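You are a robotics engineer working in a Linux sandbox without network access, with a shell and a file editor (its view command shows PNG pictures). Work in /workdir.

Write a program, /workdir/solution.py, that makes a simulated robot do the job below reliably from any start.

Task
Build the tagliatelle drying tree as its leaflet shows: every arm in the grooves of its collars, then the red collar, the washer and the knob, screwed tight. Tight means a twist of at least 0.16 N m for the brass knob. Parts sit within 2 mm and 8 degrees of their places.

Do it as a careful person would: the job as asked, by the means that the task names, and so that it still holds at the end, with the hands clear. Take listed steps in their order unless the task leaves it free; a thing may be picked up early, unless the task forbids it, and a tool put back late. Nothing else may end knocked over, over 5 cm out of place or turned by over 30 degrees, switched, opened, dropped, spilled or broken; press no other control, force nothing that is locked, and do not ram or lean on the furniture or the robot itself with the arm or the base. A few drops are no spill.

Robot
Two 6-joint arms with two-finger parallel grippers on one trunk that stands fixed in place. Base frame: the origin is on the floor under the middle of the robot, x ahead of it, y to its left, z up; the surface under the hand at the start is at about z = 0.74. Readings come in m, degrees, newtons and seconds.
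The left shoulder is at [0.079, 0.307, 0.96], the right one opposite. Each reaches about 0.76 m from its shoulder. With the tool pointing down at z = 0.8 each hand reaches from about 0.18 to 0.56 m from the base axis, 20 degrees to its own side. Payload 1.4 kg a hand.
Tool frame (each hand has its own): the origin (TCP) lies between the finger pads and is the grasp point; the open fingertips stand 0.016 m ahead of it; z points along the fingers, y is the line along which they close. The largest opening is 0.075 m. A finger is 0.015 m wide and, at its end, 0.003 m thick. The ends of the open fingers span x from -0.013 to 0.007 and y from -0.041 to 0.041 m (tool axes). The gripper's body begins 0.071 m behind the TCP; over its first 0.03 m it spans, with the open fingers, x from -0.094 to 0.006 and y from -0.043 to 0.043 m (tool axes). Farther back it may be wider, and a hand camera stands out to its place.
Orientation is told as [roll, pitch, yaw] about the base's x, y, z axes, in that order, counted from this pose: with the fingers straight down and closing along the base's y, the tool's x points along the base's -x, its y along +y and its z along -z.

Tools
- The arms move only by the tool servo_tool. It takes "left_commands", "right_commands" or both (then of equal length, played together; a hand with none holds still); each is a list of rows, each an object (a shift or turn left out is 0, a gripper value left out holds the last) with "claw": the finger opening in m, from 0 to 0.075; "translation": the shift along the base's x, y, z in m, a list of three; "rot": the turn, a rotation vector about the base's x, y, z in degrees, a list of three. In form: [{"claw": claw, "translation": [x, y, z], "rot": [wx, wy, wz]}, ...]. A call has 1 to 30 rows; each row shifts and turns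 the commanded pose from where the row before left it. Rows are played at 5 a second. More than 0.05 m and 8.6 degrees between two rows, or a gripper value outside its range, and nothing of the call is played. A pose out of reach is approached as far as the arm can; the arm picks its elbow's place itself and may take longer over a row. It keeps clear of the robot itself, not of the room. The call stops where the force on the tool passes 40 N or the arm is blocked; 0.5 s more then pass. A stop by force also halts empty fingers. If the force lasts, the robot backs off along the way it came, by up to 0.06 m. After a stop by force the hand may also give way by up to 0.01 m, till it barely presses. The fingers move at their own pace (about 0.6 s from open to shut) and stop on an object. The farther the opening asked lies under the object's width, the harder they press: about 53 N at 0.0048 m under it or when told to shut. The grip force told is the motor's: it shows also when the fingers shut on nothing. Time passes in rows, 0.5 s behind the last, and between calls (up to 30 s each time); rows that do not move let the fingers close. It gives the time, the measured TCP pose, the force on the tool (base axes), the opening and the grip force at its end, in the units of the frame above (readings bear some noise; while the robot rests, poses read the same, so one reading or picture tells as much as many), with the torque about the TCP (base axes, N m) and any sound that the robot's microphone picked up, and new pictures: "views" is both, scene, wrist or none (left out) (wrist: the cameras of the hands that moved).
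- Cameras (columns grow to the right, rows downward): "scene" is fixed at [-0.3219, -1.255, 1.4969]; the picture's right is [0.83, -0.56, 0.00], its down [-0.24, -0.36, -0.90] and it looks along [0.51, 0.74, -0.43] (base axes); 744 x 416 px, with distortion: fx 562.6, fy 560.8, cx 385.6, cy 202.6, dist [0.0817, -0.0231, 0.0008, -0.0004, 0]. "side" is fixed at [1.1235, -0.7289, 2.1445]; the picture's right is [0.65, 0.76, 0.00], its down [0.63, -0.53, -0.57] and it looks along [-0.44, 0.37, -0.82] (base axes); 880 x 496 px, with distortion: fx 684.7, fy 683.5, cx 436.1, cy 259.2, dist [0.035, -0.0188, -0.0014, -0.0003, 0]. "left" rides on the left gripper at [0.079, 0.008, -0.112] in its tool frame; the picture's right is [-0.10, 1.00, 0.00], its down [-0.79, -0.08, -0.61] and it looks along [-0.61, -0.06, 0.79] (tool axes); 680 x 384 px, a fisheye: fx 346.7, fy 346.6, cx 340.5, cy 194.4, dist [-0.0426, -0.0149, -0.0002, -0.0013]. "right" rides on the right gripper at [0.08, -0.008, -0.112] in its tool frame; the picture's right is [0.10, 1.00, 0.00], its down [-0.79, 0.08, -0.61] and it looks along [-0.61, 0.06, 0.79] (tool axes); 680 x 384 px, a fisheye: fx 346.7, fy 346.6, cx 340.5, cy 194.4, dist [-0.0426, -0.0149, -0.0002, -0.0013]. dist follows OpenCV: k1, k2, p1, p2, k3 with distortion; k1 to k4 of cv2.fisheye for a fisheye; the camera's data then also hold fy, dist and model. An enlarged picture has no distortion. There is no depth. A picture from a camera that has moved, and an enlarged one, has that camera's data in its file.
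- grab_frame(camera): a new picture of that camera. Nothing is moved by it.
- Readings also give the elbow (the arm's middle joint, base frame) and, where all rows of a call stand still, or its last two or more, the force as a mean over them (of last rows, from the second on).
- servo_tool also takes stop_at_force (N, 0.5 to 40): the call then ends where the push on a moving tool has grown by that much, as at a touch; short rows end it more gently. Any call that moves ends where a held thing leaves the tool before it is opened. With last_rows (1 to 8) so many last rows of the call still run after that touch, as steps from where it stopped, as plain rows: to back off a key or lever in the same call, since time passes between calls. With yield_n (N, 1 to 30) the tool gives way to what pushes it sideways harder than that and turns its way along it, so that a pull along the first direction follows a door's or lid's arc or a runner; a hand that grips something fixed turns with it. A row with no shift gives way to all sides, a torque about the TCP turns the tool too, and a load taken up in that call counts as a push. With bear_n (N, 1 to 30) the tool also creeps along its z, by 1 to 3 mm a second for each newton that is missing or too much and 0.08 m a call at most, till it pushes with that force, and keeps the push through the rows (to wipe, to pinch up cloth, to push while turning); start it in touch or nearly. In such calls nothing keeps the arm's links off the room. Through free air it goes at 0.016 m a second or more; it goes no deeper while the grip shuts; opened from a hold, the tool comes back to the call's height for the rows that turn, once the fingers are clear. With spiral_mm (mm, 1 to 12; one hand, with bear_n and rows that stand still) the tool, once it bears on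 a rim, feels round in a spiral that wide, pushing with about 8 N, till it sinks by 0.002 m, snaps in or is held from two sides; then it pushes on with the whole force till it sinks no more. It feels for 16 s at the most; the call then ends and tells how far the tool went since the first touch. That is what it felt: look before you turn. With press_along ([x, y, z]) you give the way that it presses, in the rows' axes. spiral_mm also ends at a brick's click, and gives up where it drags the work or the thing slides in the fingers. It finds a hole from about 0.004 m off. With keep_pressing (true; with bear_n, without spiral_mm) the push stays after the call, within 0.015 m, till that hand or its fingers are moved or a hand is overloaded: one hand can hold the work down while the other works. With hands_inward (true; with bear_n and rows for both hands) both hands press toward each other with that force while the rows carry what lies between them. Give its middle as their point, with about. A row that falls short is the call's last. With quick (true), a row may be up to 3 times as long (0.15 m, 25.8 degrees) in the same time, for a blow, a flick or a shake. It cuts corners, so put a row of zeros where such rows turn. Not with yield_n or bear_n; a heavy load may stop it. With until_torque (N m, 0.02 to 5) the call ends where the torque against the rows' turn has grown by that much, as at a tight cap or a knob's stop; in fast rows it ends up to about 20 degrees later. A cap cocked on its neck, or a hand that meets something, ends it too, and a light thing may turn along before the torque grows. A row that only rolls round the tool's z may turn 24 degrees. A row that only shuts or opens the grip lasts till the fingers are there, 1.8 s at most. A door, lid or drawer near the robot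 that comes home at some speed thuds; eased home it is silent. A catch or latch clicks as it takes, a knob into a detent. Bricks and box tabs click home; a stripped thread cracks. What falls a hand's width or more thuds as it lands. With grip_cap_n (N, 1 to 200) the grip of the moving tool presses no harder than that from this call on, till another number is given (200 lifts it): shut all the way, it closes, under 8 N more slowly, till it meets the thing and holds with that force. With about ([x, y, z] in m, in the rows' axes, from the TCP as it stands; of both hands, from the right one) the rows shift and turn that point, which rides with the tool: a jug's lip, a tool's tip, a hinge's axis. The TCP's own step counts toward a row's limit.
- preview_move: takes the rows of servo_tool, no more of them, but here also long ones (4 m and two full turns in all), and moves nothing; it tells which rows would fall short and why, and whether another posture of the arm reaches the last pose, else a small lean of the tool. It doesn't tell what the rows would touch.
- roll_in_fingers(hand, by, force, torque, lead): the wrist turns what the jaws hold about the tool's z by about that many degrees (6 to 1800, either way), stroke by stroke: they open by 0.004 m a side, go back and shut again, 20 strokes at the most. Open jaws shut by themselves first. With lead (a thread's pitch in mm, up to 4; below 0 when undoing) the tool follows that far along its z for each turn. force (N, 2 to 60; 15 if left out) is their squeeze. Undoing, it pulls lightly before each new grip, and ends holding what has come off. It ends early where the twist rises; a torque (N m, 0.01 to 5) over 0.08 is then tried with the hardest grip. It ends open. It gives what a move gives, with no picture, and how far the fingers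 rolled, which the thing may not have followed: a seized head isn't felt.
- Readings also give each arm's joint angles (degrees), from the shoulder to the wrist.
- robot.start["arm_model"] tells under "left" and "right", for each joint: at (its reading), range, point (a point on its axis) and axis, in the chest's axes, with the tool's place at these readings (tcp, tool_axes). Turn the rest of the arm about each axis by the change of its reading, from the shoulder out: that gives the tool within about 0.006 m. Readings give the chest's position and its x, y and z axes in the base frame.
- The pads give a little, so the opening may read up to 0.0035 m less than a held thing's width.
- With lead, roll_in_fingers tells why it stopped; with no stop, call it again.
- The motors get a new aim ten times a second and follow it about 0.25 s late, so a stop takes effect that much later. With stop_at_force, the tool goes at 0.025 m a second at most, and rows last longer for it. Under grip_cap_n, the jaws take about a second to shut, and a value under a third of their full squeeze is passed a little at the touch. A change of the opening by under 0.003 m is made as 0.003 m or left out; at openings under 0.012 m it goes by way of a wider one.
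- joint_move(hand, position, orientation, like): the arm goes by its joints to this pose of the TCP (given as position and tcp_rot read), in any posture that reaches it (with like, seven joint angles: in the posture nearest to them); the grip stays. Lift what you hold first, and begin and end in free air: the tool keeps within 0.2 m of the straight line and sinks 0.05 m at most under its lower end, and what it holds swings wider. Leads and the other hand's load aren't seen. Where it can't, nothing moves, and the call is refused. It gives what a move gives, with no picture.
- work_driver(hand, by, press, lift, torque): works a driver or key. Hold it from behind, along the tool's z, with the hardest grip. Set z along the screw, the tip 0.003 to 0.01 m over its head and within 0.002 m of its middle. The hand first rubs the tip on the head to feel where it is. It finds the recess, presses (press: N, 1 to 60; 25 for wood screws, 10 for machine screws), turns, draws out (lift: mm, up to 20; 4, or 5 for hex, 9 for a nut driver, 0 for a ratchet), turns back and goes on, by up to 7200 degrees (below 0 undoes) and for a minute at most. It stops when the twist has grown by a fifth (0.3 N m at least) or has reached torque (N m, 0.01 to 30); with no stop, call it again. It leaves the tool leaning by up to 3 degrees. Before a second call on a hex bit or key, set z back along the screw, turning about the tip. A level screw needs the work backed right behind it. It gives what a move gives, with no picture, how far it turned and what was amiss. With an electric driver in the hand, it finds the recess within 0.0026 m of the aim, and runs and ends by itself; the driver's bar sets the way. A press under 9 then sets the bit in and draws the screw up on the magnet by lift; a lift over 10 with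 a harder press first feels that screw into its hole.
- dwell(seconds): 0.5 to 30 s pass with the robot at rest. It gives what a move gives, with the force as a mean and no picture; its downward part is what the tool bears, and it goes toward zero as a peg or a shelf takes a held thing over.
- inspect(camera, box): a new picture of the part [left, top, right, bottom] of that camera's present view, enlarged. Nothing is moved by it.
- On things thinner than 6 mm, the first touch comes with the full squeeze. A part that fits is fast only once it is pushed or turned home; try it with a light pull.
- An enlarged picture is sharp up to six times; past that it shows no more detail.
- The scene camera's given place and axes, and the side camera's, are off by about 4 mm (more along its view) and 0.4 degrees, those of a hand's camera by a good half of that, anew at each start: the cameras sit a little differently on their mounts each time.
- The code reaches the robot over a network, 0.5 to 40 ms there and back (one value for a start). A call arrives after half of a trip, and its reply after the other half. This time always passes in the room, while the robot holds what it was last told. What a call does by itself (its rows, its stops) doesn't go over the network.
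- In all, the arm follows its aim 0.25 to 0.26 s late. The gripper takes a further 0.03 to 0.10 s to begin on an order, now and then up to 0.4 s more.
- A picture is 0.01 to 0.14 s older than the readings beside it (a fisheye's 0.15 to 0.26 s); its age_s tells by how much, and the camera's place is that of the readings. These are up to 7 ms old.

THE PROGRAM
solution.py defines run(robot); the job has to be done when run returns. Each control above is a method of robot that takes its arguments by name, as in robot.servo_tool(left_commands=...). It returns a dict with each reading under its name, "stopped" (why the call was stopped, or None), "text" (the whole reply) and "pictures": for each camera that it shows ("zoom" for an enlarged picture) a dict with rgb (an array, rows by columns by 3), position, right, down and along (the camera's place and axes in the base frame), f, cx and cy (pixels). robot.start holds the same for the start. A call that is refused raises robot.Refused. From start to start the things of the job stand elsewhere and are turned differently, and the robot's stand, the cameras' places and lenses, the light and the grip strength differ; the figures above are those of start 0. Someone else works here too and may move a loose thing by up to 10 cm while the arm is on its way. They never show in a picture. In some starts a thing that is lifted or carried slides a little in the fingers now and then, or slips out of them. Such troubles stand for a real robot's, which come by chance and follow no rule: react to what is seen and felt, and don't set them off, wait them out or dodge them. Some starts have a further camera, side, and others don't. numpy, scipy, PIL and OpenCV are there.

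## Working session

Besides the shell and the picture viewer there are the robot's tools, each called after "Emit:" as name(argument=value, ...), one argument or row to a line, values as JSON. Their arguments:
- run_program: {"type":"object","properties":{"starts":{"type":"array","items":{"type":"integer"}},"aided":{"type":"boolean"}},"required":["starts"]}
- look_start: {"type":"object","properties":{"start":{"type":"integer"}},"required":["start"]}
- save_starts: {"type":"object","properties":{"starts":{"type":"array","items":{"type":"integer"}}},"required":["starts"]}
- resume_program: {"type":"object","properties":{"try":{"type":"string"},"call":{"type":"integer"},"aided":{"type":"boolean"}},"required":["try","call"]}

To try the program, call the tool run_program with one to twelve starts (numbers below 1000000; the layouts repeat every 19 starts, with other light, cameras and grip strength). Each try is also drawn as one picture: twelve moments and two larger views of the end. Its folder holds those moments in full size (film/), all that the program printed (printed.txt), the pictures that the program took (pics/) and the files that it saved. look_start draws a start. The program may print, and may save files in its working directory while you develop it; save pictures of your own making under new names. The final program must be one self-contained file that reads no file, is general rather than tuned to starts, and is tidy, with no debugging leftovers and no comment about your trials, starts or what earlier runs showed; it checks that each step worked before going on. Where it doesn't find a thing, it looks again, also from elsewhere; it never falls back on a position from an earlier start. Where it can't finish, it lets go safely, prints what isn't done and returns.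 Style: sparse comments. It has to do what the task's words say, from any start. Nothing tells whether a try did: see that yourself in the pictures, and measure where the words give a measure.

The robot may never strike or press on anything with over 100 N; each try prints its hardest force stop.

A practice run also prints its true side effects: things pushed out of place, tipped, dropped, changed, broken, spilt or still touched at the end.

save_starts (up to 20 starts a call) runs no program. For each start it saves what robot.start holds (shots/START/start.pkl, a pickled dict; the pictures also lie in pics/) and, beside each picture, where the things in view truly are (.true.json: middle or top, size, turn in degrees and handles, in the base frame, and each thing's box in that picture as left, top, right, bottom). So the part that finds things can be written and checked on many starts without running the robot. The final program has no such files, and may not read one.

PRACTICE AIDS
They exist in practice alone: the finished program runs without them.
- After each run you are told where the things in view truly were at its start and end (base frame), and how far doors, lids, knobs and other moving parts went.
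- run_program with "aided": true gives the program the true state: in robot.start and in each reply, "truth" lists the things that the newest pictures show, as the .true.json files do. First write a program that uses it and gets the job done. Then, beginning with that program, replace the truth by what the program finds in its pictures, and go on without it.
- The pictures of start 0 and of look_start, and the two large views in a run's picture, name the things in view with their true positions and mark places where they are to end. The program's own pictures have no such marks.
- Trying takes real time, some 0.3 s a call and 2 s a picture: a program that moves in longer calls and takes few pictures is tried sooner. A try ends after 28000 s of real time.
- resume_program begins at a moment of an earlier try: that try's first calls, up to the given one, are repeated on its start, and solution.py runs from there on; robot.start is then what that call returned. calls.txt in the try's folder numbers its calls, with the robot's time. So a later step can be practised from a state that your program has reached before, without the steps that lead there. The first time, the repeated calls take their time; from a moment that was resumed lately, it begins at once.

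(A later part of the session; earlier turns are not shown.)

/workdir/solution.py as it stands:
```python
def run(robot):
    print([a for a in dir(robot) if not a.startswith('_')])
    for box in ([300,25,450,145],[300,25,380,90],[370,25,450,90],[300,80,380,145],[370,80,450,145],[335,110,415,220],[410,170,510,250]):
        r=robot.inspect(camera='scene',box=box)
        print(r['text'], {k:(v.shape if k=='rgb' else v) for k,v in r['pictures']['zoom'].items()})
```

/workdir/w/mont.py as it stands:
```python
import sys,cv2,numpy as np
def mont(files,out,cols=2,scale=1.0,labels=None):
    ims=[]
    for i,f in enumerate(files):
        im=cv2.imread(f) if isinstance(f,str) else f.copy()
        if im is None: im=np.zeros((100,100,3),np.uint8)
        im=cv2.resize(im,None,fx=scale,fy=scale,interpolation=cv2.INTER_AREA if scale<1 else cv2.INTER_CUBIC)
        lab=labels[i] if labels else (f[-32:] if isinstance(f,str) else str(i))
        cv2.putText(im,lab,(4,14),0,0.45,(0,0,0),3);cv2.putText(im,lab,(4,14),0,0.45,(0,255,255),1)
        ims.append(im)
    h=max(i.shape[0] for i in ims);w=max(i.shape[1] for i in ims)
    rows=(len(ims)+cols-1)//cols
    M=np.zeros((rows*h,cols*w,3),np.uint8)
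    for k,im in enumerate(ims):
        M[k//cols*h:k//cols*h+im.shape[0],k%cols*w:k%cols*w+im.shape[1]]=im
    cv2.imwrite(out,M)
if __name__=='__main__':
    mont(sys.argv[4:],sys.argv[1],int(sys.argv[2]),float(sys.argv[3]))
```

Emit:
run_program(
  starts=[5],
)

```text
start 5: the program ran to its end; ended at 0 s after 7 calls; force stops 0; side effects: none; picture: runs/002_start5/film.png
truly, at the start (base frame, m): marble tree foot middle [0.586, 0.01, 0.876], turned -64.0 degrees; drying arm middle [0.533, 0.423, 0.761], turned 1.0 degrees; drying arm middle [0.534, 0.375, 0.761], turned 1.0 degrees; drying arm middle [0.535, 0.327, 0.761], turned 1.0 degrees; drying arm middle [0.535, 0.279, 0.761], turned 1.0 degrees; drying arm middle [0.536, 0.231, 0.761], turned 1.0 degrees; drying arm middle [0.537, 0.183, 0.761], turned 1.0 degrees; grooved collar middle [0.687, -0.223, 0.751], turned -176.0 degrees; grooved collar middle [0.682, -0.315, 0.751], turned -136.0 degrees; grooved collar middle [0.515, -0.167, 0.756], turned -110.0 degrees; grooved collar middle [0.515, -0.235, 0.756], turned -15.0 degrees; grooved collar middle [0.432, -0.185, 0.756], turned -176.0 degrees; red top collar middle [0.587, -0.167, 0.752], turned -70.0 degrees; wide washer middle [0.443, -0.235, 0.755], turned -90.0 degrees; brass knob middle [0.423, -0.279, 0.756], turned 170.0 degrees; collar tray middle [0.515, -0.235, 0.748], turned -90.0 degrees
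truly, at the end (base frame, m): marble tree foot middle [0.586, 0.01, 0.876], turned -64.0 degrees; drying arm middle [0.533, 0.423, 0.761], turned 1.0 degrees; drying arm middle [0.534, 0.375, 0.761], turned 1.0 degrees; drying arm middle [0.535, 0.327, 0.761], turned 1.0 degrees; drying arm middle [0.535, 0.279, 0.761], turned 1.0 degrees; drying arm middle [0.536, 0.231, 0.761], turned 1.0 degrees; drying arm middle [0.537, 0.183, 0.761], turned 1.0 degrees; grooved collar middle [0.687, -0.223, 0.751], turned -176.0 degrees; grooved collar middle [0.682, -0.315, 0.751], turned -136.0 degrees; grooved collar middle [0.515, -0.167, 0.756], turned -110.0 degrees; grooved collar middle [0.515, -0.235, 0.756], turned -15.0 degrees; grooved collar middle [0.432, -0.185, 0.756], turned -176.0 degrees; red top collar middle [0.587, -0.167, 0.752], turned -70.0 degrees; wide washer middle [0.443, -0.235, 0.755], turned -90.0 degrees; brass knob middle [0.423, -0.279, 0.756], turned 170.0 degrees; collar tray middle [0.515, -0.235, 0.748], turned -90.0 degrees
['Refused', 'start']
3.57 times; it has an f, cx and cy of its own {'position': array([0.0254, 0.0074, 1.4934]), 'right': array([ 0.102 , -0.9948,  0.    ]), 'down': array([-0.8243, -0.0845, -0.5599]), 'along': array([ 0.5569,  0.0571, -0.8286]), 'f': 1084.7, 'cx': 409.0, 'cy': 621.4, 'age_s': 0.043, 'rgb': (417, 744, 3)}
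6.63 times; it has an f, cx and cy of its own {'position': array([0.0254, 0.0074, 1.4934]), 'right': array([ 0.102 , -0.9948,  0.    ]), 'down': array([-0.8243, -0.0845, -0.5599]), 'along': array([ 0.5569,  0.0571, -0.8286]), 'f': 2015.7, 'cx': 669.3, 'cy': 1154.8, 'age_s': 0.02, 'rgb': (417, 744, 3)}
6.66 times; it has an f, cx and cy of its own {'position': array([0.0254, 0.0074, 1.4934]), 'right': array([ 0.102 , -0.9948,  0.    ]), 'down': array([-0.8243, -0.0845, -0.5599]), 'along': array([ 0.5569,  0.0571, -0.8286]), 'f': 2023.5, 'cx': 211.6, 'cy': 1159.2, 'age_s': 0.04, 'rgb': (417, 744, 3)}
6.49 times; it has an f, cx and cy of its own {'position': array([0.0254, 0.0074, 1.4934]), 'right': array([ 0.102 , -0.9948,  0.    ]), 'down': array([-0.8243, -0.0845, -0.5599]), 'along': array([ 0.5569,  0.0571, -0.8286]), 'f': 1972.9, 'cx': 665.0, 'cy': 788.9, 'age_s': 0.027, 'rgb': (417, 744, 3)}
6.51 times; it has an f, cx and cy of its own {'position': array([0.0254, 0.0074, 1.4934]), 'right': array([ 0.102 , -0.9948,  0.    ]), 'down': array([-0.8243, -0.0845, -0.5599]), 'along': array([ 0.5569,  0.0571, -0.8286]), 'f': 1977.8, 'cx': 214.4, 'cy': 790.9, 'age_s': 0.037, 'rgb': (417, 744, 3)}
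3.80 times; it has an f, cx and cy of its own {'position': array([0.0254, 0.0074, 1.4934]), 'right': array([ 0.102 , -0.9948,  0.    ]), 'down': array([-0.8243, -0.0845, -0.5599]), 'along': array([ 0.5569,  0.0571, -0.8286]), 'f': 1155.4, 'cx': 411.9, 'cy': 350.6, 'age_s': 0.033, 'rgb': (417, 744, 3)}
5.20 times; it has an f, cx and cy of its own {'position': array([0.0254, 0.0074, 1.4934]), 'right': array([ 0.102 , -0.9948,  0.    ]), 'down': array([-0.8243, -0.0845, -0.5599]), 'along': array([ 0.5569,  0.0571, -0.8286]), 'f': 1581.5, 'cx': -10.9, 'cy': 169.9, 'age_s': 0.043, 'rgb': (417, 744, 3)}
```

```bash
cd /workdir; ls runs/002_start5 runs/002_start5/*/; cat runs/002_start5/calls.txt; python3 w/mont.py w/m1.png 2 1.2 $(ls runs/002_start5/pics/*zoom*.png | tail -6)
```

```text
runs/002_start5:
calls.txt
film
film.png
pics
printed.txt
solution.py

runs/002_start5/film/:
00_0s.png
01_0s.png
02_0s.png
03_0s.png
04_0s.png
05_0s.png
06_0s.png
07_0s.png
08_0s.png
09_0s.png
10_0s.png
11_0s.png

runs/002_start5/pics/:
000_left.json
000_left.png
000_right.json
000_right.png
000_scene.json
000_scene.png
000_side.json
000_side.png
001_zoom.json
001_zoom.png
002_zoom.json
002_zoom.png
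003_zoom.json
003_zoom.png
004_zoom.json
004_zoom.png
005_zoom.json
005_zoom.png
006_zoom.json
006_zoom.png
007_zoom.json
007_zoom.png
1 0.1 s inspect
2 0.1 s inspect
3 0.1 s inspect
4 0.1 s inspect
5 0.1 s inspect
6 0.1 s inspect
7 0.1 s inspect
```

View /workdir/w/m1.png

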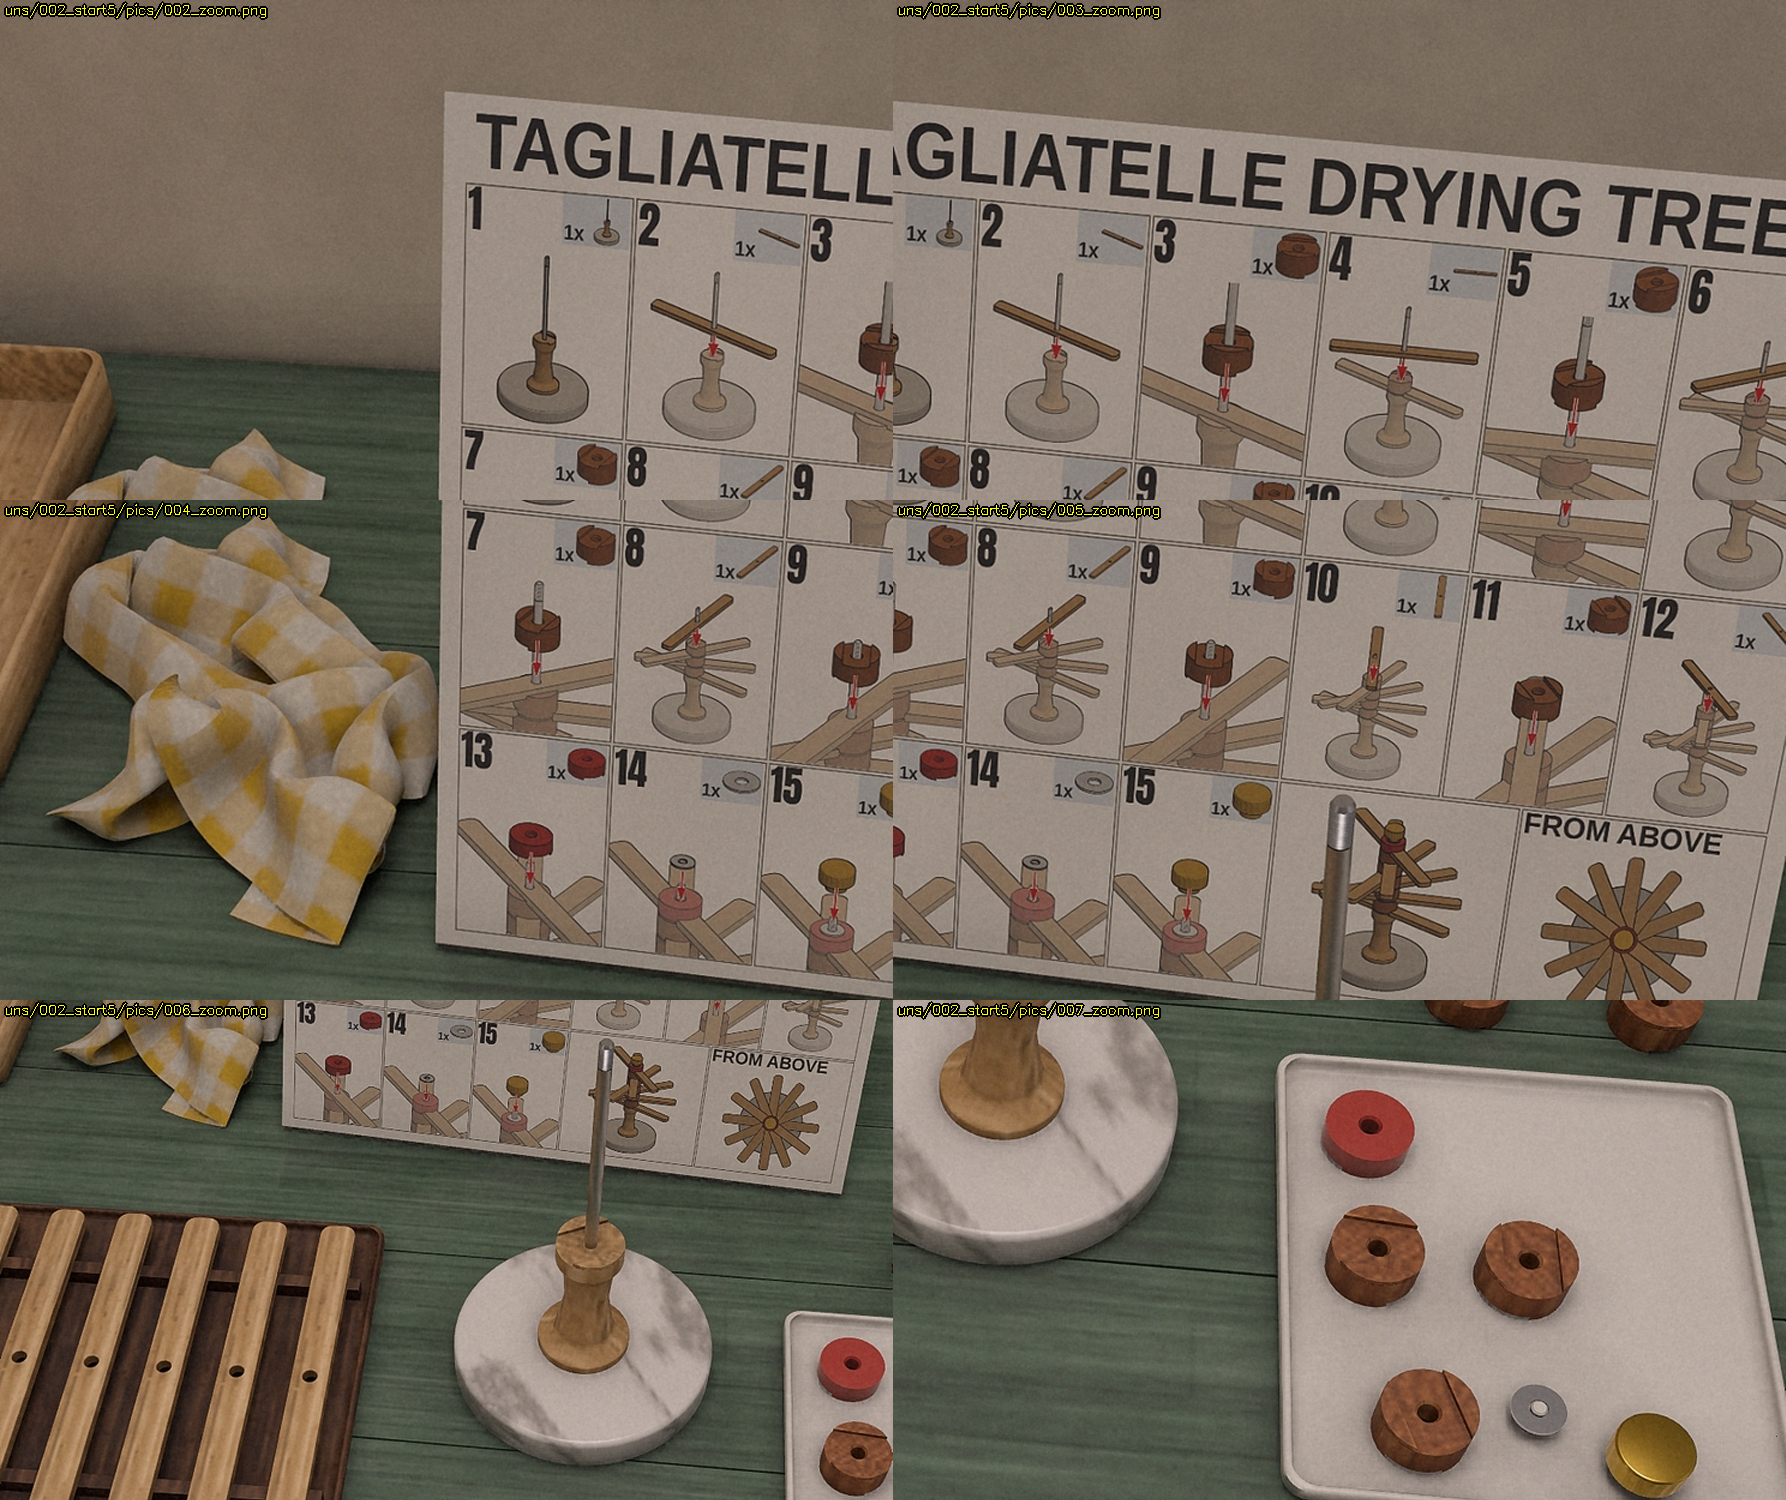

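View /workdir/runs/002_start5/film.png

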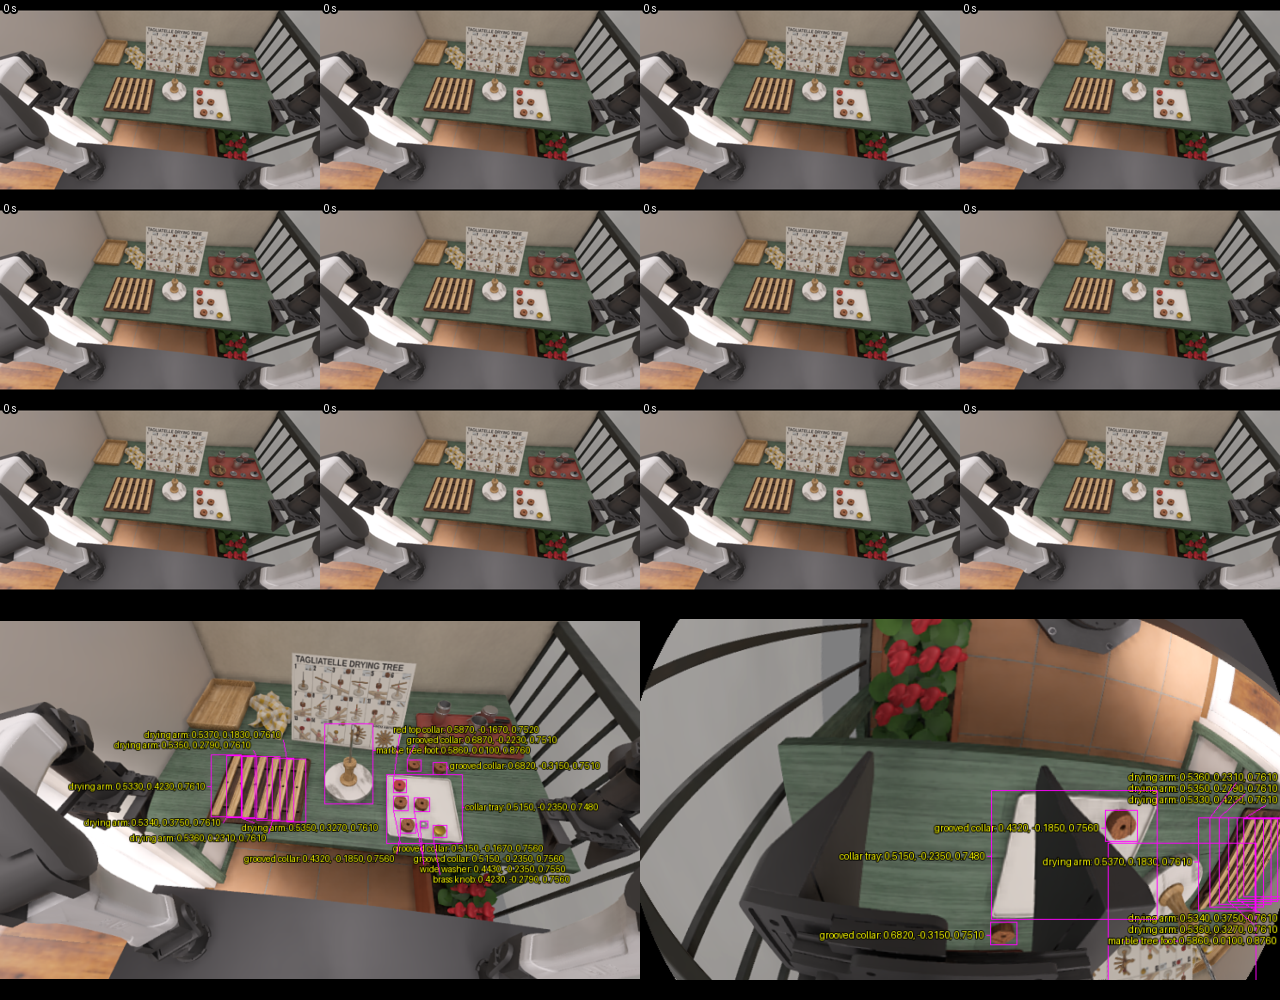

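```bash
cd /workdir; cat > w/kin.py <<'E'
import numpy as np,pickle
from scipy.spatial.transform import Rotation as Rot
R0=np.diag([-1.,1,-1])
def rv(v): return Rot.from_rotvec(v).as_matrix()
def tool(az,pitch,roll=0):
    return rv([0,0,np.radians(az)])@rv([0,-np.radians(pitch),0])@R0@rv([0,0,np.radians(roll)])
class Kin:
    def __init__(s,m,chest):
        k=[0,1,3,4,5,6]
        s.at=np.radians(m['at'])[k]; s.rng=np.radians(m['range'])[k]
        s.pt=np.array(m['point'])[k]+chest; s.ax=np.array(m['axis'])[k]; s.ax/=np.linalg.norm(s.ax,axis=1)[:,None]
        s.p=np.array(m['tcp'])+chest; s.R=Rot.from_matrix(np.array(m['tool_axes']).T).as_matrix()
    def fk(s,q,jac=False):
        R=np.eye(3);t=np.zeros(3);A=[];P=[]
        for i in range(6):
            A.append(R@s.ax[i]);P.append(R@s.pt[i]+t)
            Ri=rv(s.ax[i]*(q[i]-s.at[i]))
            t=t+R@(s.pt[i]-Ri@s.pt[i]);R=R@Ri
        p=R@s.p+t
        if jac:
            A=np.array(A);P=np.array(P)
            return p,R@s.R,np.vstack([np.cross(A,p-P).T,A.T]),P
        return p,R@s.R
    def ik(s,p,R,q=None):
        if q is None:
            d=p-s.pt[0]; az=np.arctan2(d[1],d[0])*s.ax[0][2]
            q=np.array([az,.6,1.6,0.3,1.57,0])
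        q=q.copy()
        for it in range(60):
            pp,RR,J,P=s.fk(q,True)
            e=np.r_[p-pp,.2*Rot.from_matrix(R@RR.T).as_rotvec()];J[3:]*=.2
            if np.linalg.norm(e)<1e-5: break
            dq=np.linalg.solve(J.T@J+1e-5*np.eye(6),J.T@e)
            dq*=min(1,.3/np.abs(dq).max())
            q=np.clip(q+dq,s.rng[:,0],s.rng[:,1])
        return q,np.linalg.norm(e)
if __name__=='__main__':
    d=pickle.load(open('shots/0/start.pkl','rb'))
    K={h:Kin(d['arm_model'][h],np.array(d['chest position'])) for h in('left','right')}
    for s in (1,5,17):
        e=pickle.load(open(f'shots/{s}/start.pkl','rb'))
        for h in K:
            q=np.radians(e[h+'_joint angles'])[[0,1,3,4,5,6]]
            print(h,K[h].fk(q)[0]-e[h+'_position'])
    k=K['right']
    for z in (0.755,0.87,1.03):
      print('z',z)
      for r in (0.3,0.35,0.4,0.45,0.5,0.55,0.6,0.65,0.69):
        out=[]
        for pitch in (0,15,30,40,50,60,75):
            q=None;mx=None
            for az in range(0,125,5):
                q,e=k.ik(np.array([.06+r,-.3,z]),tool(az,pitch),q)
                if e>1e-3: break
                mx=az
            out.append(f'{pitch}:{mx}')
        print(r,out)
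E
python3 w/kin.py
```

```text
left [-2.07682272e-05 -1.40585117e-04 -1.41337976e-05]
right [-3.16270752e-05  5.05418931e-05 -3.74538507e-04]
left [-2.00515208e-04 -3.79899516e-05  2.50824457e-04]
right [-8.03605432e-05 -1.62124300e-04  4.57047125e-04]
left [-0.00024393 -0.00033365  0.00037602]
right [ 1.54558811e-05 -3.13120000e-04  1.99877926e-04]
z 0.755
0.3 ['0:120', '15:115', '30:105', '40:95', '50:90', '60:None', '75:None']
0.35 ['0:120', '15:115', '30:105', '40:100', '50:90', '60:85', '75:None']
0.4 ['0:120', '15:115', '30:105', '40:100', '50:95', '60:85', '75:None']
0.45 ['0:120', '15:115', '30:105', '40:100', '50:95', '60:85', '75:None']
0.5 ['0:None', '15:115', '30:105', '40:95', '50:90', '60:85', '75:80']
0.55 ['0:None', '15:40', '30:75', '40:75', '50:75', '60:75', '75:75']
0.6 ['0:None', '15:None', '30:35', '40:55', '50:60', '60:65', '75:65']
0.65 ['0:None', '15:None', '30:None', '40:20', '50:40', '60:50', '75:55']
0.69 ['0:None', '15:None', '30:None', '40:None', '50:10', '60:35', '75:45']
z 0.87
0.3 ['0:120', '15:115', '30:105', '40:95', '50:90', '60:80', '75:None']
0.35 ['0:120', '15:115', '30:105', '40:100', '50:90', '60:85', '75:70']
0.4 ['0:120', '15:115', '30:105', '40:100', '50:95', '60:85', '75:75']
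0.45 ['0:120', '15:115', '30:105', '40:100', '50:90', '60:85', '75:75']
0.5 ['0:None', '15:100', '30:90', '40:85', '50:85', '60:80', '75:75']
0.55 ['0:None', '15:None', '30:60', '40:70', '50:70', '60:70', '75:70']
0.6 ['0:None', '15:None', '30:None', '40:45', '50:55', '60:60', '75:65']
0.65 ['0:None', '15:None', '30:None', '40:None', '50:35', '60:45', '75:60']
0.69 ['0:None', '15:None', '30:None', '40:None', '50:None', '60:30', '75:45']
z 1.03
0.3 ['0:None', '15:85', '30:80', '40:80', '50:75', '60:70', '75:65']
0.35 ['0:None', '15:75', '30:80', '40:75', '50:75', '60:75', '75:65']
0.4 ['0:None', '15:55', '30:70', '40:75', '50:75', '60:75', '75:70']
0.45 ['0:None', '15:None', '30:60', '40:65', '50:70', '60:70', '75:70']
0.5 ['0:None', '15:None', '30:35', '40:55', '50:65', '60:65', '75:70']
0.55 ['0:None', '15:None', '30:None', '40:30', '50:50', '60:60', '75:65']
0.6 ['0:None', '15:None', '30:None', '40:None', '50:30', '60:45', '75:60']
0.65 ['0:None', '15:None', '30:None', '40:None', '50:None', '60:25', '75:45']
0.69 ['0:None', '15:None', '30:None', '40:None', '50:None', '60:None', '75:30']
```

```bash
cd /workdir; cat > w/base.py <<'E'
import numpy as np, cv2, time, pickle, os
from scipy.spatial.transform import Rotation as Rot
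np.set_printoptions(precision=4,suppress=True,linewidth=200)
R0=np.diag([-1.,1,-1])
def rv(v): return Rot.from_rotvec(v).as_matrix()
def logr(R): return Rot.from_matrix(R).as_rotvec()
def tool(az,pitch,roll=0):
    return rv([0,0,np.radians(az)])@rv([0,-np.radians(pitch),0])@R0@rv([0,0,np.radians(roll)])
class Dev:
    def __init__(s,robot):
        s.robot=robot; s.r=robot.start; s.log=[('start',{},robot.start)]; s.n=0
        s.cmd={h:s.pose(h) for h in('left','right')}
    def pose(s,h):
        return np.array(s.r[h+'_position']),Rot.from_euler('xyz',s.r[h+'_tcp_rot'],degrees=True).as_matrix()@R0
    def call(s,name,**k):
        r=getattr(s.robot,name)(**k); s.n+=1
        if 'left_position' in r: s.r=r
        s.log.append((name,k,r)); return r
    def rows(s,h,p,R,step=.02,astep=6,claw=None):
        p0,Rc=s.cmd[h]; d=np.array(p)-p0; w=np.degrees(logr(R@Rc.T))
        n=int(max(1,np.ceil(np.linalg.norm(d)/step),np.ceil(np.linalg.norm(w)/astep)))
        row={'translation':(d/n).tolist(),'rot':(w/n).tolist()}
        if claw is not None: row['claw']=claw
        return [dict(row) for _ in range(n)]
    def go(s,h,p,R=None,step=.02,astep=6,claw=None,hold=0,quiet=False,**k):
        R=s.cmd[h][1] if R is None else R
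        rows=s.rows(h,p,R,step,astep,claw)+[{'translation':[0,0,0]}]*hold
        while rows:
            r=s.call('servo_tool',**{h+'_commands':rows[:30]},**k); rows=rows[30:]
            if r['stopped']: break
        s.cmd[h]=(np.array(p,float),R)
        pp,RR=s.pose(h)
        if not quiet: print(s.n,h,'t',r['time_s'],'cmd',np.array(p),'err mm',np.round((pp-p)*1e3,1),'deg',np.round(np.degrees(logr(RR@R.T)),1),'F',r[h+'_force'],'M',r[h+'_moment'],'o',r[h+'_opening'],r['stopped'] or '')
        return r
    def claw(s,h,w,**k):
        r=s.call('servo_tool',**{h+'_commands':[{'claw':w}]},**k)
        print(s.n,h,'claw',w,'->',r[h+'_opening'],r[h+'_grasp_force'],r['stopped'] or '');return r
    def save(s):
        pickle.dump(s.log,open('log.pkl','wb'))
E
cat > w/e1.py <<'E'
def run(robot):
    D=Dev(robot)
    print(os.getcwd())
    print([ (t['name'],t) for t in robot.start['truth']][:2] if 'truth' in robot.start else None)
    try:
        r=D.go('right',[.36,-.2,1.0],tool(0,30))
        print(r['text'])
        r=D.go('left',[.36,.25,1.0],tool(0,30))
        p=np.array([.36,-.2,1.0])
        for d in ([0,0,0],[0,0,0],[.001,0,0],[.001,0,0],[.001,0,0],[.001,0,0],[-.001,0,0],[-.001,0,0],[-.001,0,0],[-.001,0,0],[0,.001,0],[0,.001,0],[0,.001,0],[0,.001,0],[0,-.001,0],[0,-.001,0],[0,-.001,0],[0,-.001,0],[0,0,.002],[0,0,.002],[0,0,.002],[0,0,.002],[0,0,-.002],[0,0,-.002],[0,0,-.002],[0,0,-.002],[0,0,-.02],[0,0,.02],[0,.02,0],[0,-.02,0],[.02,0,0],[-.02,0,0]):
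            p=p+d; D.go('right',p)
        D.go('right',[.45,-.15,1.06],tool(0,50))
        D.go('left',[.42,.08,1.12],tool(-90,60))
        D.call('grab_frame',camera='left')
        D.call('inspect',camera='left',box=[170,0,510,192])
        D.call('grab_frame',camera='right')
        print(D.call('inspect',camera='right',box=[240,60,440,172])['text'])
        D.call('grab_frame',camera='side')
        D.call('grab_frame',camera='scene')
    finally: D.save()
E
cat w/base.py w/e1.py > solution.py
```

```text
(no output)
```

Emit:
run_program(
  starts=[17],
  aided=true,
)

```text
start 17: the program ran to its end; ended at 34 s after 42 calls; force stops 0; side effects: none; picture: runs/003_start17/film.png
truly, at the start (base frame, m): marble tree foot middle [0.48, 0.004, 0.876], turned 76.0 degrees; drying arm middle [0.449, 0.421, 0.761], turned -6.0 degrees; drying arm middle [0.444, 0.373, 0.761], turned -6.0 degrees; drying arm middle [0.44, 0.325, 0.761], turned -6.0 degrees; drying arm middle [0.435, 0.278, 0.761], turned -6.0 degrees; drying arm middle [0.43, 0.23, 0.761], turned -6.0 degrees; drying arm middle [0.426, 0.182, 0.761], turned -6.0 degrees; grooved collar middle [0.467, -0.407, 0.751], turned 115.0 degrees; grooved collar middle [0.502, -0.319, 0.756], turned 9.0 degrees; grooved collar middle [0.415, -0.167, 0.756], turned -110.0 degrees; grooved collar middle [0.415, -0.235, 0.756], turned -15.0 degrees; grooved collar middle [0.415, -0.303, 0.756], turned -60.0 degrees; red top collar middle [0.487, -0.167, 0.752], turned -70.0 degrees; wide washer middle [0.343, -0.235, 0.755], turned -90.0 degrees; brass knob middle [0.343, -0.297, 0.756], turned -90.0 degrees; collar tray middle [0.415, -0.235, 0.748], turned -90.0 degrees
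truly, at the end (base frame, m): marble tree foot middle [0.48, 0.004, 0.876], turned 76.0 degrees; drying arm middle [0.449, 0.421, 0.761], turned -6.0 degrees; drying arm middle [0.444, 0.373, 0.761], turned -6.0 degrees; drying arm middle [0.44, 0.325, 0.761], turned -6.0 degrees; drying arm middle [0.435, 0.278, 0.761], turned -6.0 degrees; drying arm middle [0.43, 0.23, 0.761], turned -6.0 degrees; drying arm middle [0.426, 0.182, 0.761], turned -6.0 degrees; grooved collar middle [0.467, -0.407, 0.751], turned 115.0 degrees; grooved collar middle [0.502, -0.319, 0.756], turned 9.0 degrees; grooved collar middle [0.415, -0.167, 0.756], turned -110.0 degrees; grooved collar middle [0.415, -0.235, 0.756], turned -15.0 degrees; grooved collar middle [0.415, -0.303, 0.756], turned -60.0 degrees; red top collar middle [0.487, -0.167, 0.752], turned -70.0 degrees; wide washer middle [0.343, -0.235, 0.755], turned -90.0 degrees; brass knob middle [0.343, -0.297, 0.756], turned -90.0 degrees; collar tray middle [0.415, -0.235, 0.748], turned -90.0 degrees
 0.1, 0.08] o 0.075 
19 right t 16.2 cmd [ 0.36  -0.199  1.   ] err mm [-1.4  0.9 -1.6] deg [-0.   1.2  0.3] F [1.5, -0.3, 0.4] M [0.03, 0.07, 0.0] o 0.075 
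20 right t 17.0 cmd [ 0.36 -0.2   1.  ] err mm [-1.5  1.3 -1.7] deg [-0.   1.2  0.2] F [1.6, 1.7, 0.1] M [0.01, 0.08, -0.01] o 0.075 
21 right t 17.7 cmd [ 0.36  -0.2    1.002] err mm [-1.5  1.3 -3.7] deg [-0.   1.2  0.2] F [2.8, 0.8, 0.1] M [0.08, 0.06, -0.01] o 0.075 
22 right t 18.5 cmd [ 0.36  -0.2    1.004] err mm [-1.5  1.2 -5.6] deg [-0.   1.2  0.2] F [-1.2, -0.2, -1.9] M [0.09, -0.01, -0.05] o 0.075 
23 right t 19.2 cmd [ 0.36  -0.2    1.006] err mm [-0.8  1.3 -6.6] deg [-0.   1.1  0.2] F [-1.9, -0.9, -3.9] M [0.07, -0.08, -0.06] o 0.075 
24 right t 19.9 cmd [ 0.36  -0.2    1.008] err mm [-0.6  1.6 -7.2] deg [0.1 1.  0.1] F [-1.8, 0.2, -4.4] M [0.12, -0.07, -0.02] o 0.075 
25 right t 20.7 cmd [ 0.36  -0.2    1.006] err mm [-0.8  1.5 -5.2] deg [0.1 1.  0.2] F [-0.1, -0.1, -3.0] M [0.08, -0.03, 0.0] o 0.075 
26 right t 21.4 cmd [ 0.36  -0.2    1.004] err mm [-0.7  1.5 -3.2] deg [0.1 1.  0.1] F [1.6, 1.1, 0.0] M [0.06, -0.01, -0.01] o 0.075 
27 right t 22.2 cmd [ 0.36  -0.2    1.002] err mm [-0.7  1.5 -1.3] deg [0.1 1.  0.1] F [2.1, 1.2, 2.4] M [0.02, 0.1, -0.04] o 0.075 
28 right t 22.9 cmd [ 0.36 -0.2   1.  ] err mm [-0.5  1.6  0.4] deg [0.1 1.  0.1] F [3.9, 3.3, 3.5] M [0.0, 0.07, 0.01] o 0.075 
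29 right t 23.9 cmd [ 0.36 -0.2   0.98] err mm [-3.9  0.4 -2.4] deg [-0.3  1.8  0.2] F [4.6, 1.9, 2.1] M [0.02, 0.13, 0.03] o 0.075 
30 right t 24.8 cmd [ 0.36 -0.2   1.  ] err mm [ 0.8  2.  -7.8] deg [0.2 0.6 0.2] F [-0.1, -0.2, -3.8] M [0.08, -0.07, 0.0] o 0.075 
31 right t 25.5 cmd [ 0.36 -0.18  1.  ] err mm [-2.2 -0.1 -1.4] deg [0.6 0.  1.1] F [-4.7, -3.4, -3.7] M [0.05, -0.06, 0.11] o 0.075 
32 right t 26.3 cmd [ 0.36 -0.2   1.  ] err mm [ 4.6  0.1 -1.3] deg [-0.2  0.  -1.1] F [4.4, 2.2, 1.6] M [-0.02, -0.06, -0.11] o 0.075 
33 right t 27.2 cmd [ 0.38 -0.2   1.  ] err mm [-6.6 -2.3 -3. ] deg [-0.4  0.8 -0.5] F [-4.9, -0.9, -3.3] M [-0.01, 0.01, -0.09] o 0.075 
34 right t 28.2 cmd [ 0.36 -0.2   1.  ] err mm [ 6.3 -0.4  0.5] deg [-0.1 -0.   0.2] F [5.1, 1.2, 3.7] M [-0.05, -0.05, 0.03] o 0.075 
35 right t 29.9 cmd [ 0.45 -0.15  1.06] err mm [-8.1 -2.6 -4.7] deg [0.4 1.8 0.2] F [-5.5, -3.9, -3.5] M [0.03, 0.17, 0.04] o 0.075 
36 left t 33.6 cmd [0.42 0.08 1.12] err mm [ 5.   4.8 -0.9] deg [ 0.7 -0.8  2.1] F [-7.1, 1.1, -5.5] M [0.05, -0.07, 0.07] o 0.075 
3.09 times; it has an f, cx and cy of its own
```

```bash
cd /workdir; ls runs/003_start17 runs/003_start17/pics; head -c 4500 runs/003_start17/printed.txt;  python3 w/mont.py w/m1.png 2 1.2 $(ls runs/003_start17/pics/*.png | tail -6)
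```

```text
runs/003_start17:
calls.txt
film
film.png
log.pkl
pics
printed.txt
solution.py

runs/003_start17/pics:
000_left.json
000_left.png
000_right.json
000_right.png
000_scene.json
000_scene.png
000_side.json
000_side.png
043_left.json
043_left.png
044_zoom.json
044_zoom.png
045_right.json
045_right.png
046_zoom.json
046_zoom.png
047_side.json
047_side.png
048_scene.json
048_scene.png
/workdir/runs/003_start17
[('marble tree foot', {'name': 'marble tree foot', 'centre': [0.48, 0.004, 0.876], 'size': [0.17, 0.17, 0.273], 'yaw': 76.0, 'tilt': 0, 'foot_top_z': [0.74, 1.013]}), ('drying arm', {'name': 'drying arm', 'centre': [0.449, 0.421, 0.761], 'size': [0.26, 0.024, 0.008], 'yaw': -6.0, 'tilt': 0, 'foot_top_z': [0.757, 0.765]})]
1 right t 1.8 cmd [ 0.36 -0.2   1.  ] err mm [-5.5  2.7 -2.3] deg [ 0.4  2.2 -0.1] F [4.4, 2.6, 3.1] M [0.06, 0.13, -0.04] o 0.075 
time_s: 1.8
left_position: [0.291, 0.1635, 1.0129]
left_tcp_rot: [-0.4, 0.4, -0.1]
left_force: [0.5, 0.7, -0.4]
left_moment: [0.01, -0.03, 0.02]
left_opening: 0.075
left_grasp_force: 0.1
left_joint angles: [26.1, 8.1, 0.0, 88.4, 83.6, 89.5, 26.0]
left_elbow: [0.1119, 0.275, 1.221]
right_position: [0.3545, -0.1973, 0.9977]
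right_tcp_rot: [0.4, -27.8, -0.3]
right_force: [4.4, 2.6, 3.1]
right_moment: [0.06, 0.13, -0.04]
right_opening: 0.075
right_grasp_force: 0.1
right_joint angles: [21.8, -6.4, 0.0, 108.1, 52.1, 99.7, 19.7]
right_elbow: [0.0509, -0.303, 1.2222]
right joints allow a turn about the tool's z of: [100.0, -140.0]
chest position: [-0.0, -0.0002, 0.96]
chest axes: [[1.0, 0.0, 0.0], [0.0, 1.0, 0.0], [0.0, 0.0, 1.0]]
head pan, tilt: [7.9, 56.3]
2 left t 3.6 cmd [0.36 0.25 1.  ] err mm [-2.  -1.9 -0.1] deg [-0.4  1.4  0.1] F [4.8, -1.8, 2.8] M [-0.02, 0.08, 0.04] o 0.075 
3 right t 4.4 cmd [ 0.36 -0.2   1.  ] err mm [-2.1  3.6 -1.6] deg [0.3 1.3 0.2] F [4.6, 2.8, 2.5] M [0.06, 0.09, -0.05] o 0.075 
4 right t 5.1 cmd [ 0.36 -0.2   1.  ] err mm [-2.1  3.6 -1.6] deg [0.3 1.3 0.2] F [2.8, 2.6, 3.6] M [0.03, 0.08, -0.02] o 0.075 
5 right t 5.8 cmd [ 0.361 -0.2    1.   ] err mm [-3.   3.5 -1.6] deg [0.3 1.3 0.3] F [2.5, 2.5, 2.9] M [0.03, 0.09, -0.01] o 0.075 
6 right t 6.6 cmd [ 0.362 -0.2    1.   ] err mm [-3.7  3.  -1.6] deg [0.3 1.3 0.3] F [0.1, 1.9, 0.6] M [0.06, 0.1, -0.02] o 0.075 
7 right t 7.3 cmd [ 0.363 -0.2    1.   ] err mm [-4.2  1.7 -1.6] deg [0.3 1.3 0.1] F [-0.7, 0.6, 0.3] M [0.04, 0.11, -0.05] o 0.075 
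8 right t 8.1 cmd [ 0.364 -0.2    1.   ] err mm [-5.2  1.8 -1.5] deg [0.2 1.3 0.2] F [-2.2, 0.8, -0.2] M [0.05, 0.09, -0.01] o 0.075 
9 right t 8.8 cmd [ 0.363 -0.2    1.   ] err mm [-4.2  1.6 -1.5] deg [0.2 1.3 0.2] F [-1.5, 0.7, -0.2] M [0.05, 0.11, -0.02] o 0.075 
10 right t 9.6 cmd [ 0.362 -0.2    1.   ] err mm [-3.2  1.6 -1.5] deg [0.2 1.3 0.2] F [0.5, 0.7, -0.4] M [0.06, 0.11, -0.02] o 0.075 
11 right t 10.3 cmd [ 0.361 -0.2    1.   ] err mm [-2.3  1.8 -1.5] deg [0.2 1.3 0.2] F [1.3, 1.1, 0.6] M [0.07, 0.15, -0.01] o 0.075 
12 right t 11.0 cmd [ 0.36 -0.2   1.  ] err mm [-1.3  1.9 -1.5] deg [0.2 1.2 0.2] F [3.0, 0.3, 2.3] M [0.03, 0.1, -0.02] o 0.075 
13 right t 11.8 cmd [ 0.36  -0.199  1.   ] err mm [-1.6  1.4 -1.6] deg [0.2 1.2 0.3] F [2.4, 1.3, 1.9] M [0.02, 0.09, 0.05] o 0.075 
14 right t 12.5 cmd [ 0.36  -0.198  1.   ] err mm [-1.6  0.5 -1.6] deg [0.2 1.2 0.4] F [1.3, 0.2, 1.0] M [0.05, 0.03, 0.05] o 0.075 
15 right t 13.3 cmd [ 0.36  -0.197  1.   ] err mm [-1.6 -0.5 -1.6] deg [0.1 1.2 0.3] F [0.7, -0.6, 0.4] M [0.02, 0.07, 0.06] o 0.075 
16 right t 14.0 cmd [ 0.36  -0.196  1.   ] err mm [-1.7 -1.1 -1.6] deg [-0.   1.2  0.4] F [1.7, -0.2, 1.8] M [0.01, 0.1, 0.1] o 0.075 
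17 right t 14.8 cmd [ 0.36  -0.197  1.   ] err mm [-1.7 -0.1 -1.6] deg [-0.   1.2  0.4] F [0.5, -0.1, 1.3] M [-0.01, 0.11, 0.06] o 0.075 
18 right t 15.5 cmd [ 0.36  -0.198  1.   ] err mm [-1.7  0.6 -1.6] deg [-0.   1.2  0.4] F [2.6, -0.4, 1.8] M [0.06, 0.1, 0.08] o 0.075 
19 right t 16.2 cmd [ 0.36  -0.199  1.   ] err mm [-1.4  0.9 -1.6] deg [-0.   1.2  0.3] F [1.5, -0.3, 0.4] M [0.03, 0.07, 0.0] o 0.075 
20 right t 17.0 cmd [ 0.36 -0.2   1.  ] err mm [-1.5  1.3 -1.7] deg [-0.   1.2  0.2] F [1.6, 1.7, 0.1] M [0.01, 0.08, -0.01] o 0.075 
21 right t 17.7 cmd [ 0.36  -0.2    1.002] err mm [-1.5  1.3 -3.7] deg [-0.   1.2  0.2] F [2.8, 0.8, 0.1] M [0.08, 0.06, -0.01] o 0.075 
22 right t 18.5 cmd [ 0.36  -0.2    1.004] err mm [-1.5  1.2 -5.6] deg [-0.   1.2  0.2] F [-1.2, -0.2, -1.9] M [0.09, -0.01, -0.05] o 0.075 
23 right t 19.2 cmd [ 0.36  -0.2    1.006] err mm [-0.8  1.3 -6.6] deg [-0.   1.1  0.2] F [-1.9, -0.9, -3.9] M [0.07, -0.08, -0.06] o 0.075 
24 right t 19.9 cmd [ 0.36  -0.2    1.008] err mm [-0.6  1.6 -7.2] deg [0.1 1.  0.1] F [-1.8, 0.2, -4.4] M [0.12, -0.07, -0.02] o 0.075 
25 right t 20.7 cmd [ 0.36  -0.2    1.006] err mm [-0.8  1.5 -5.2] deg [0.1 1.  0.2] F [-0.1, -0.1, -3.0] M [0.08, -0.03, 0.0] o 0.075 
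26 right t 21.4 cmd [ 0.36  -0.2    1
```

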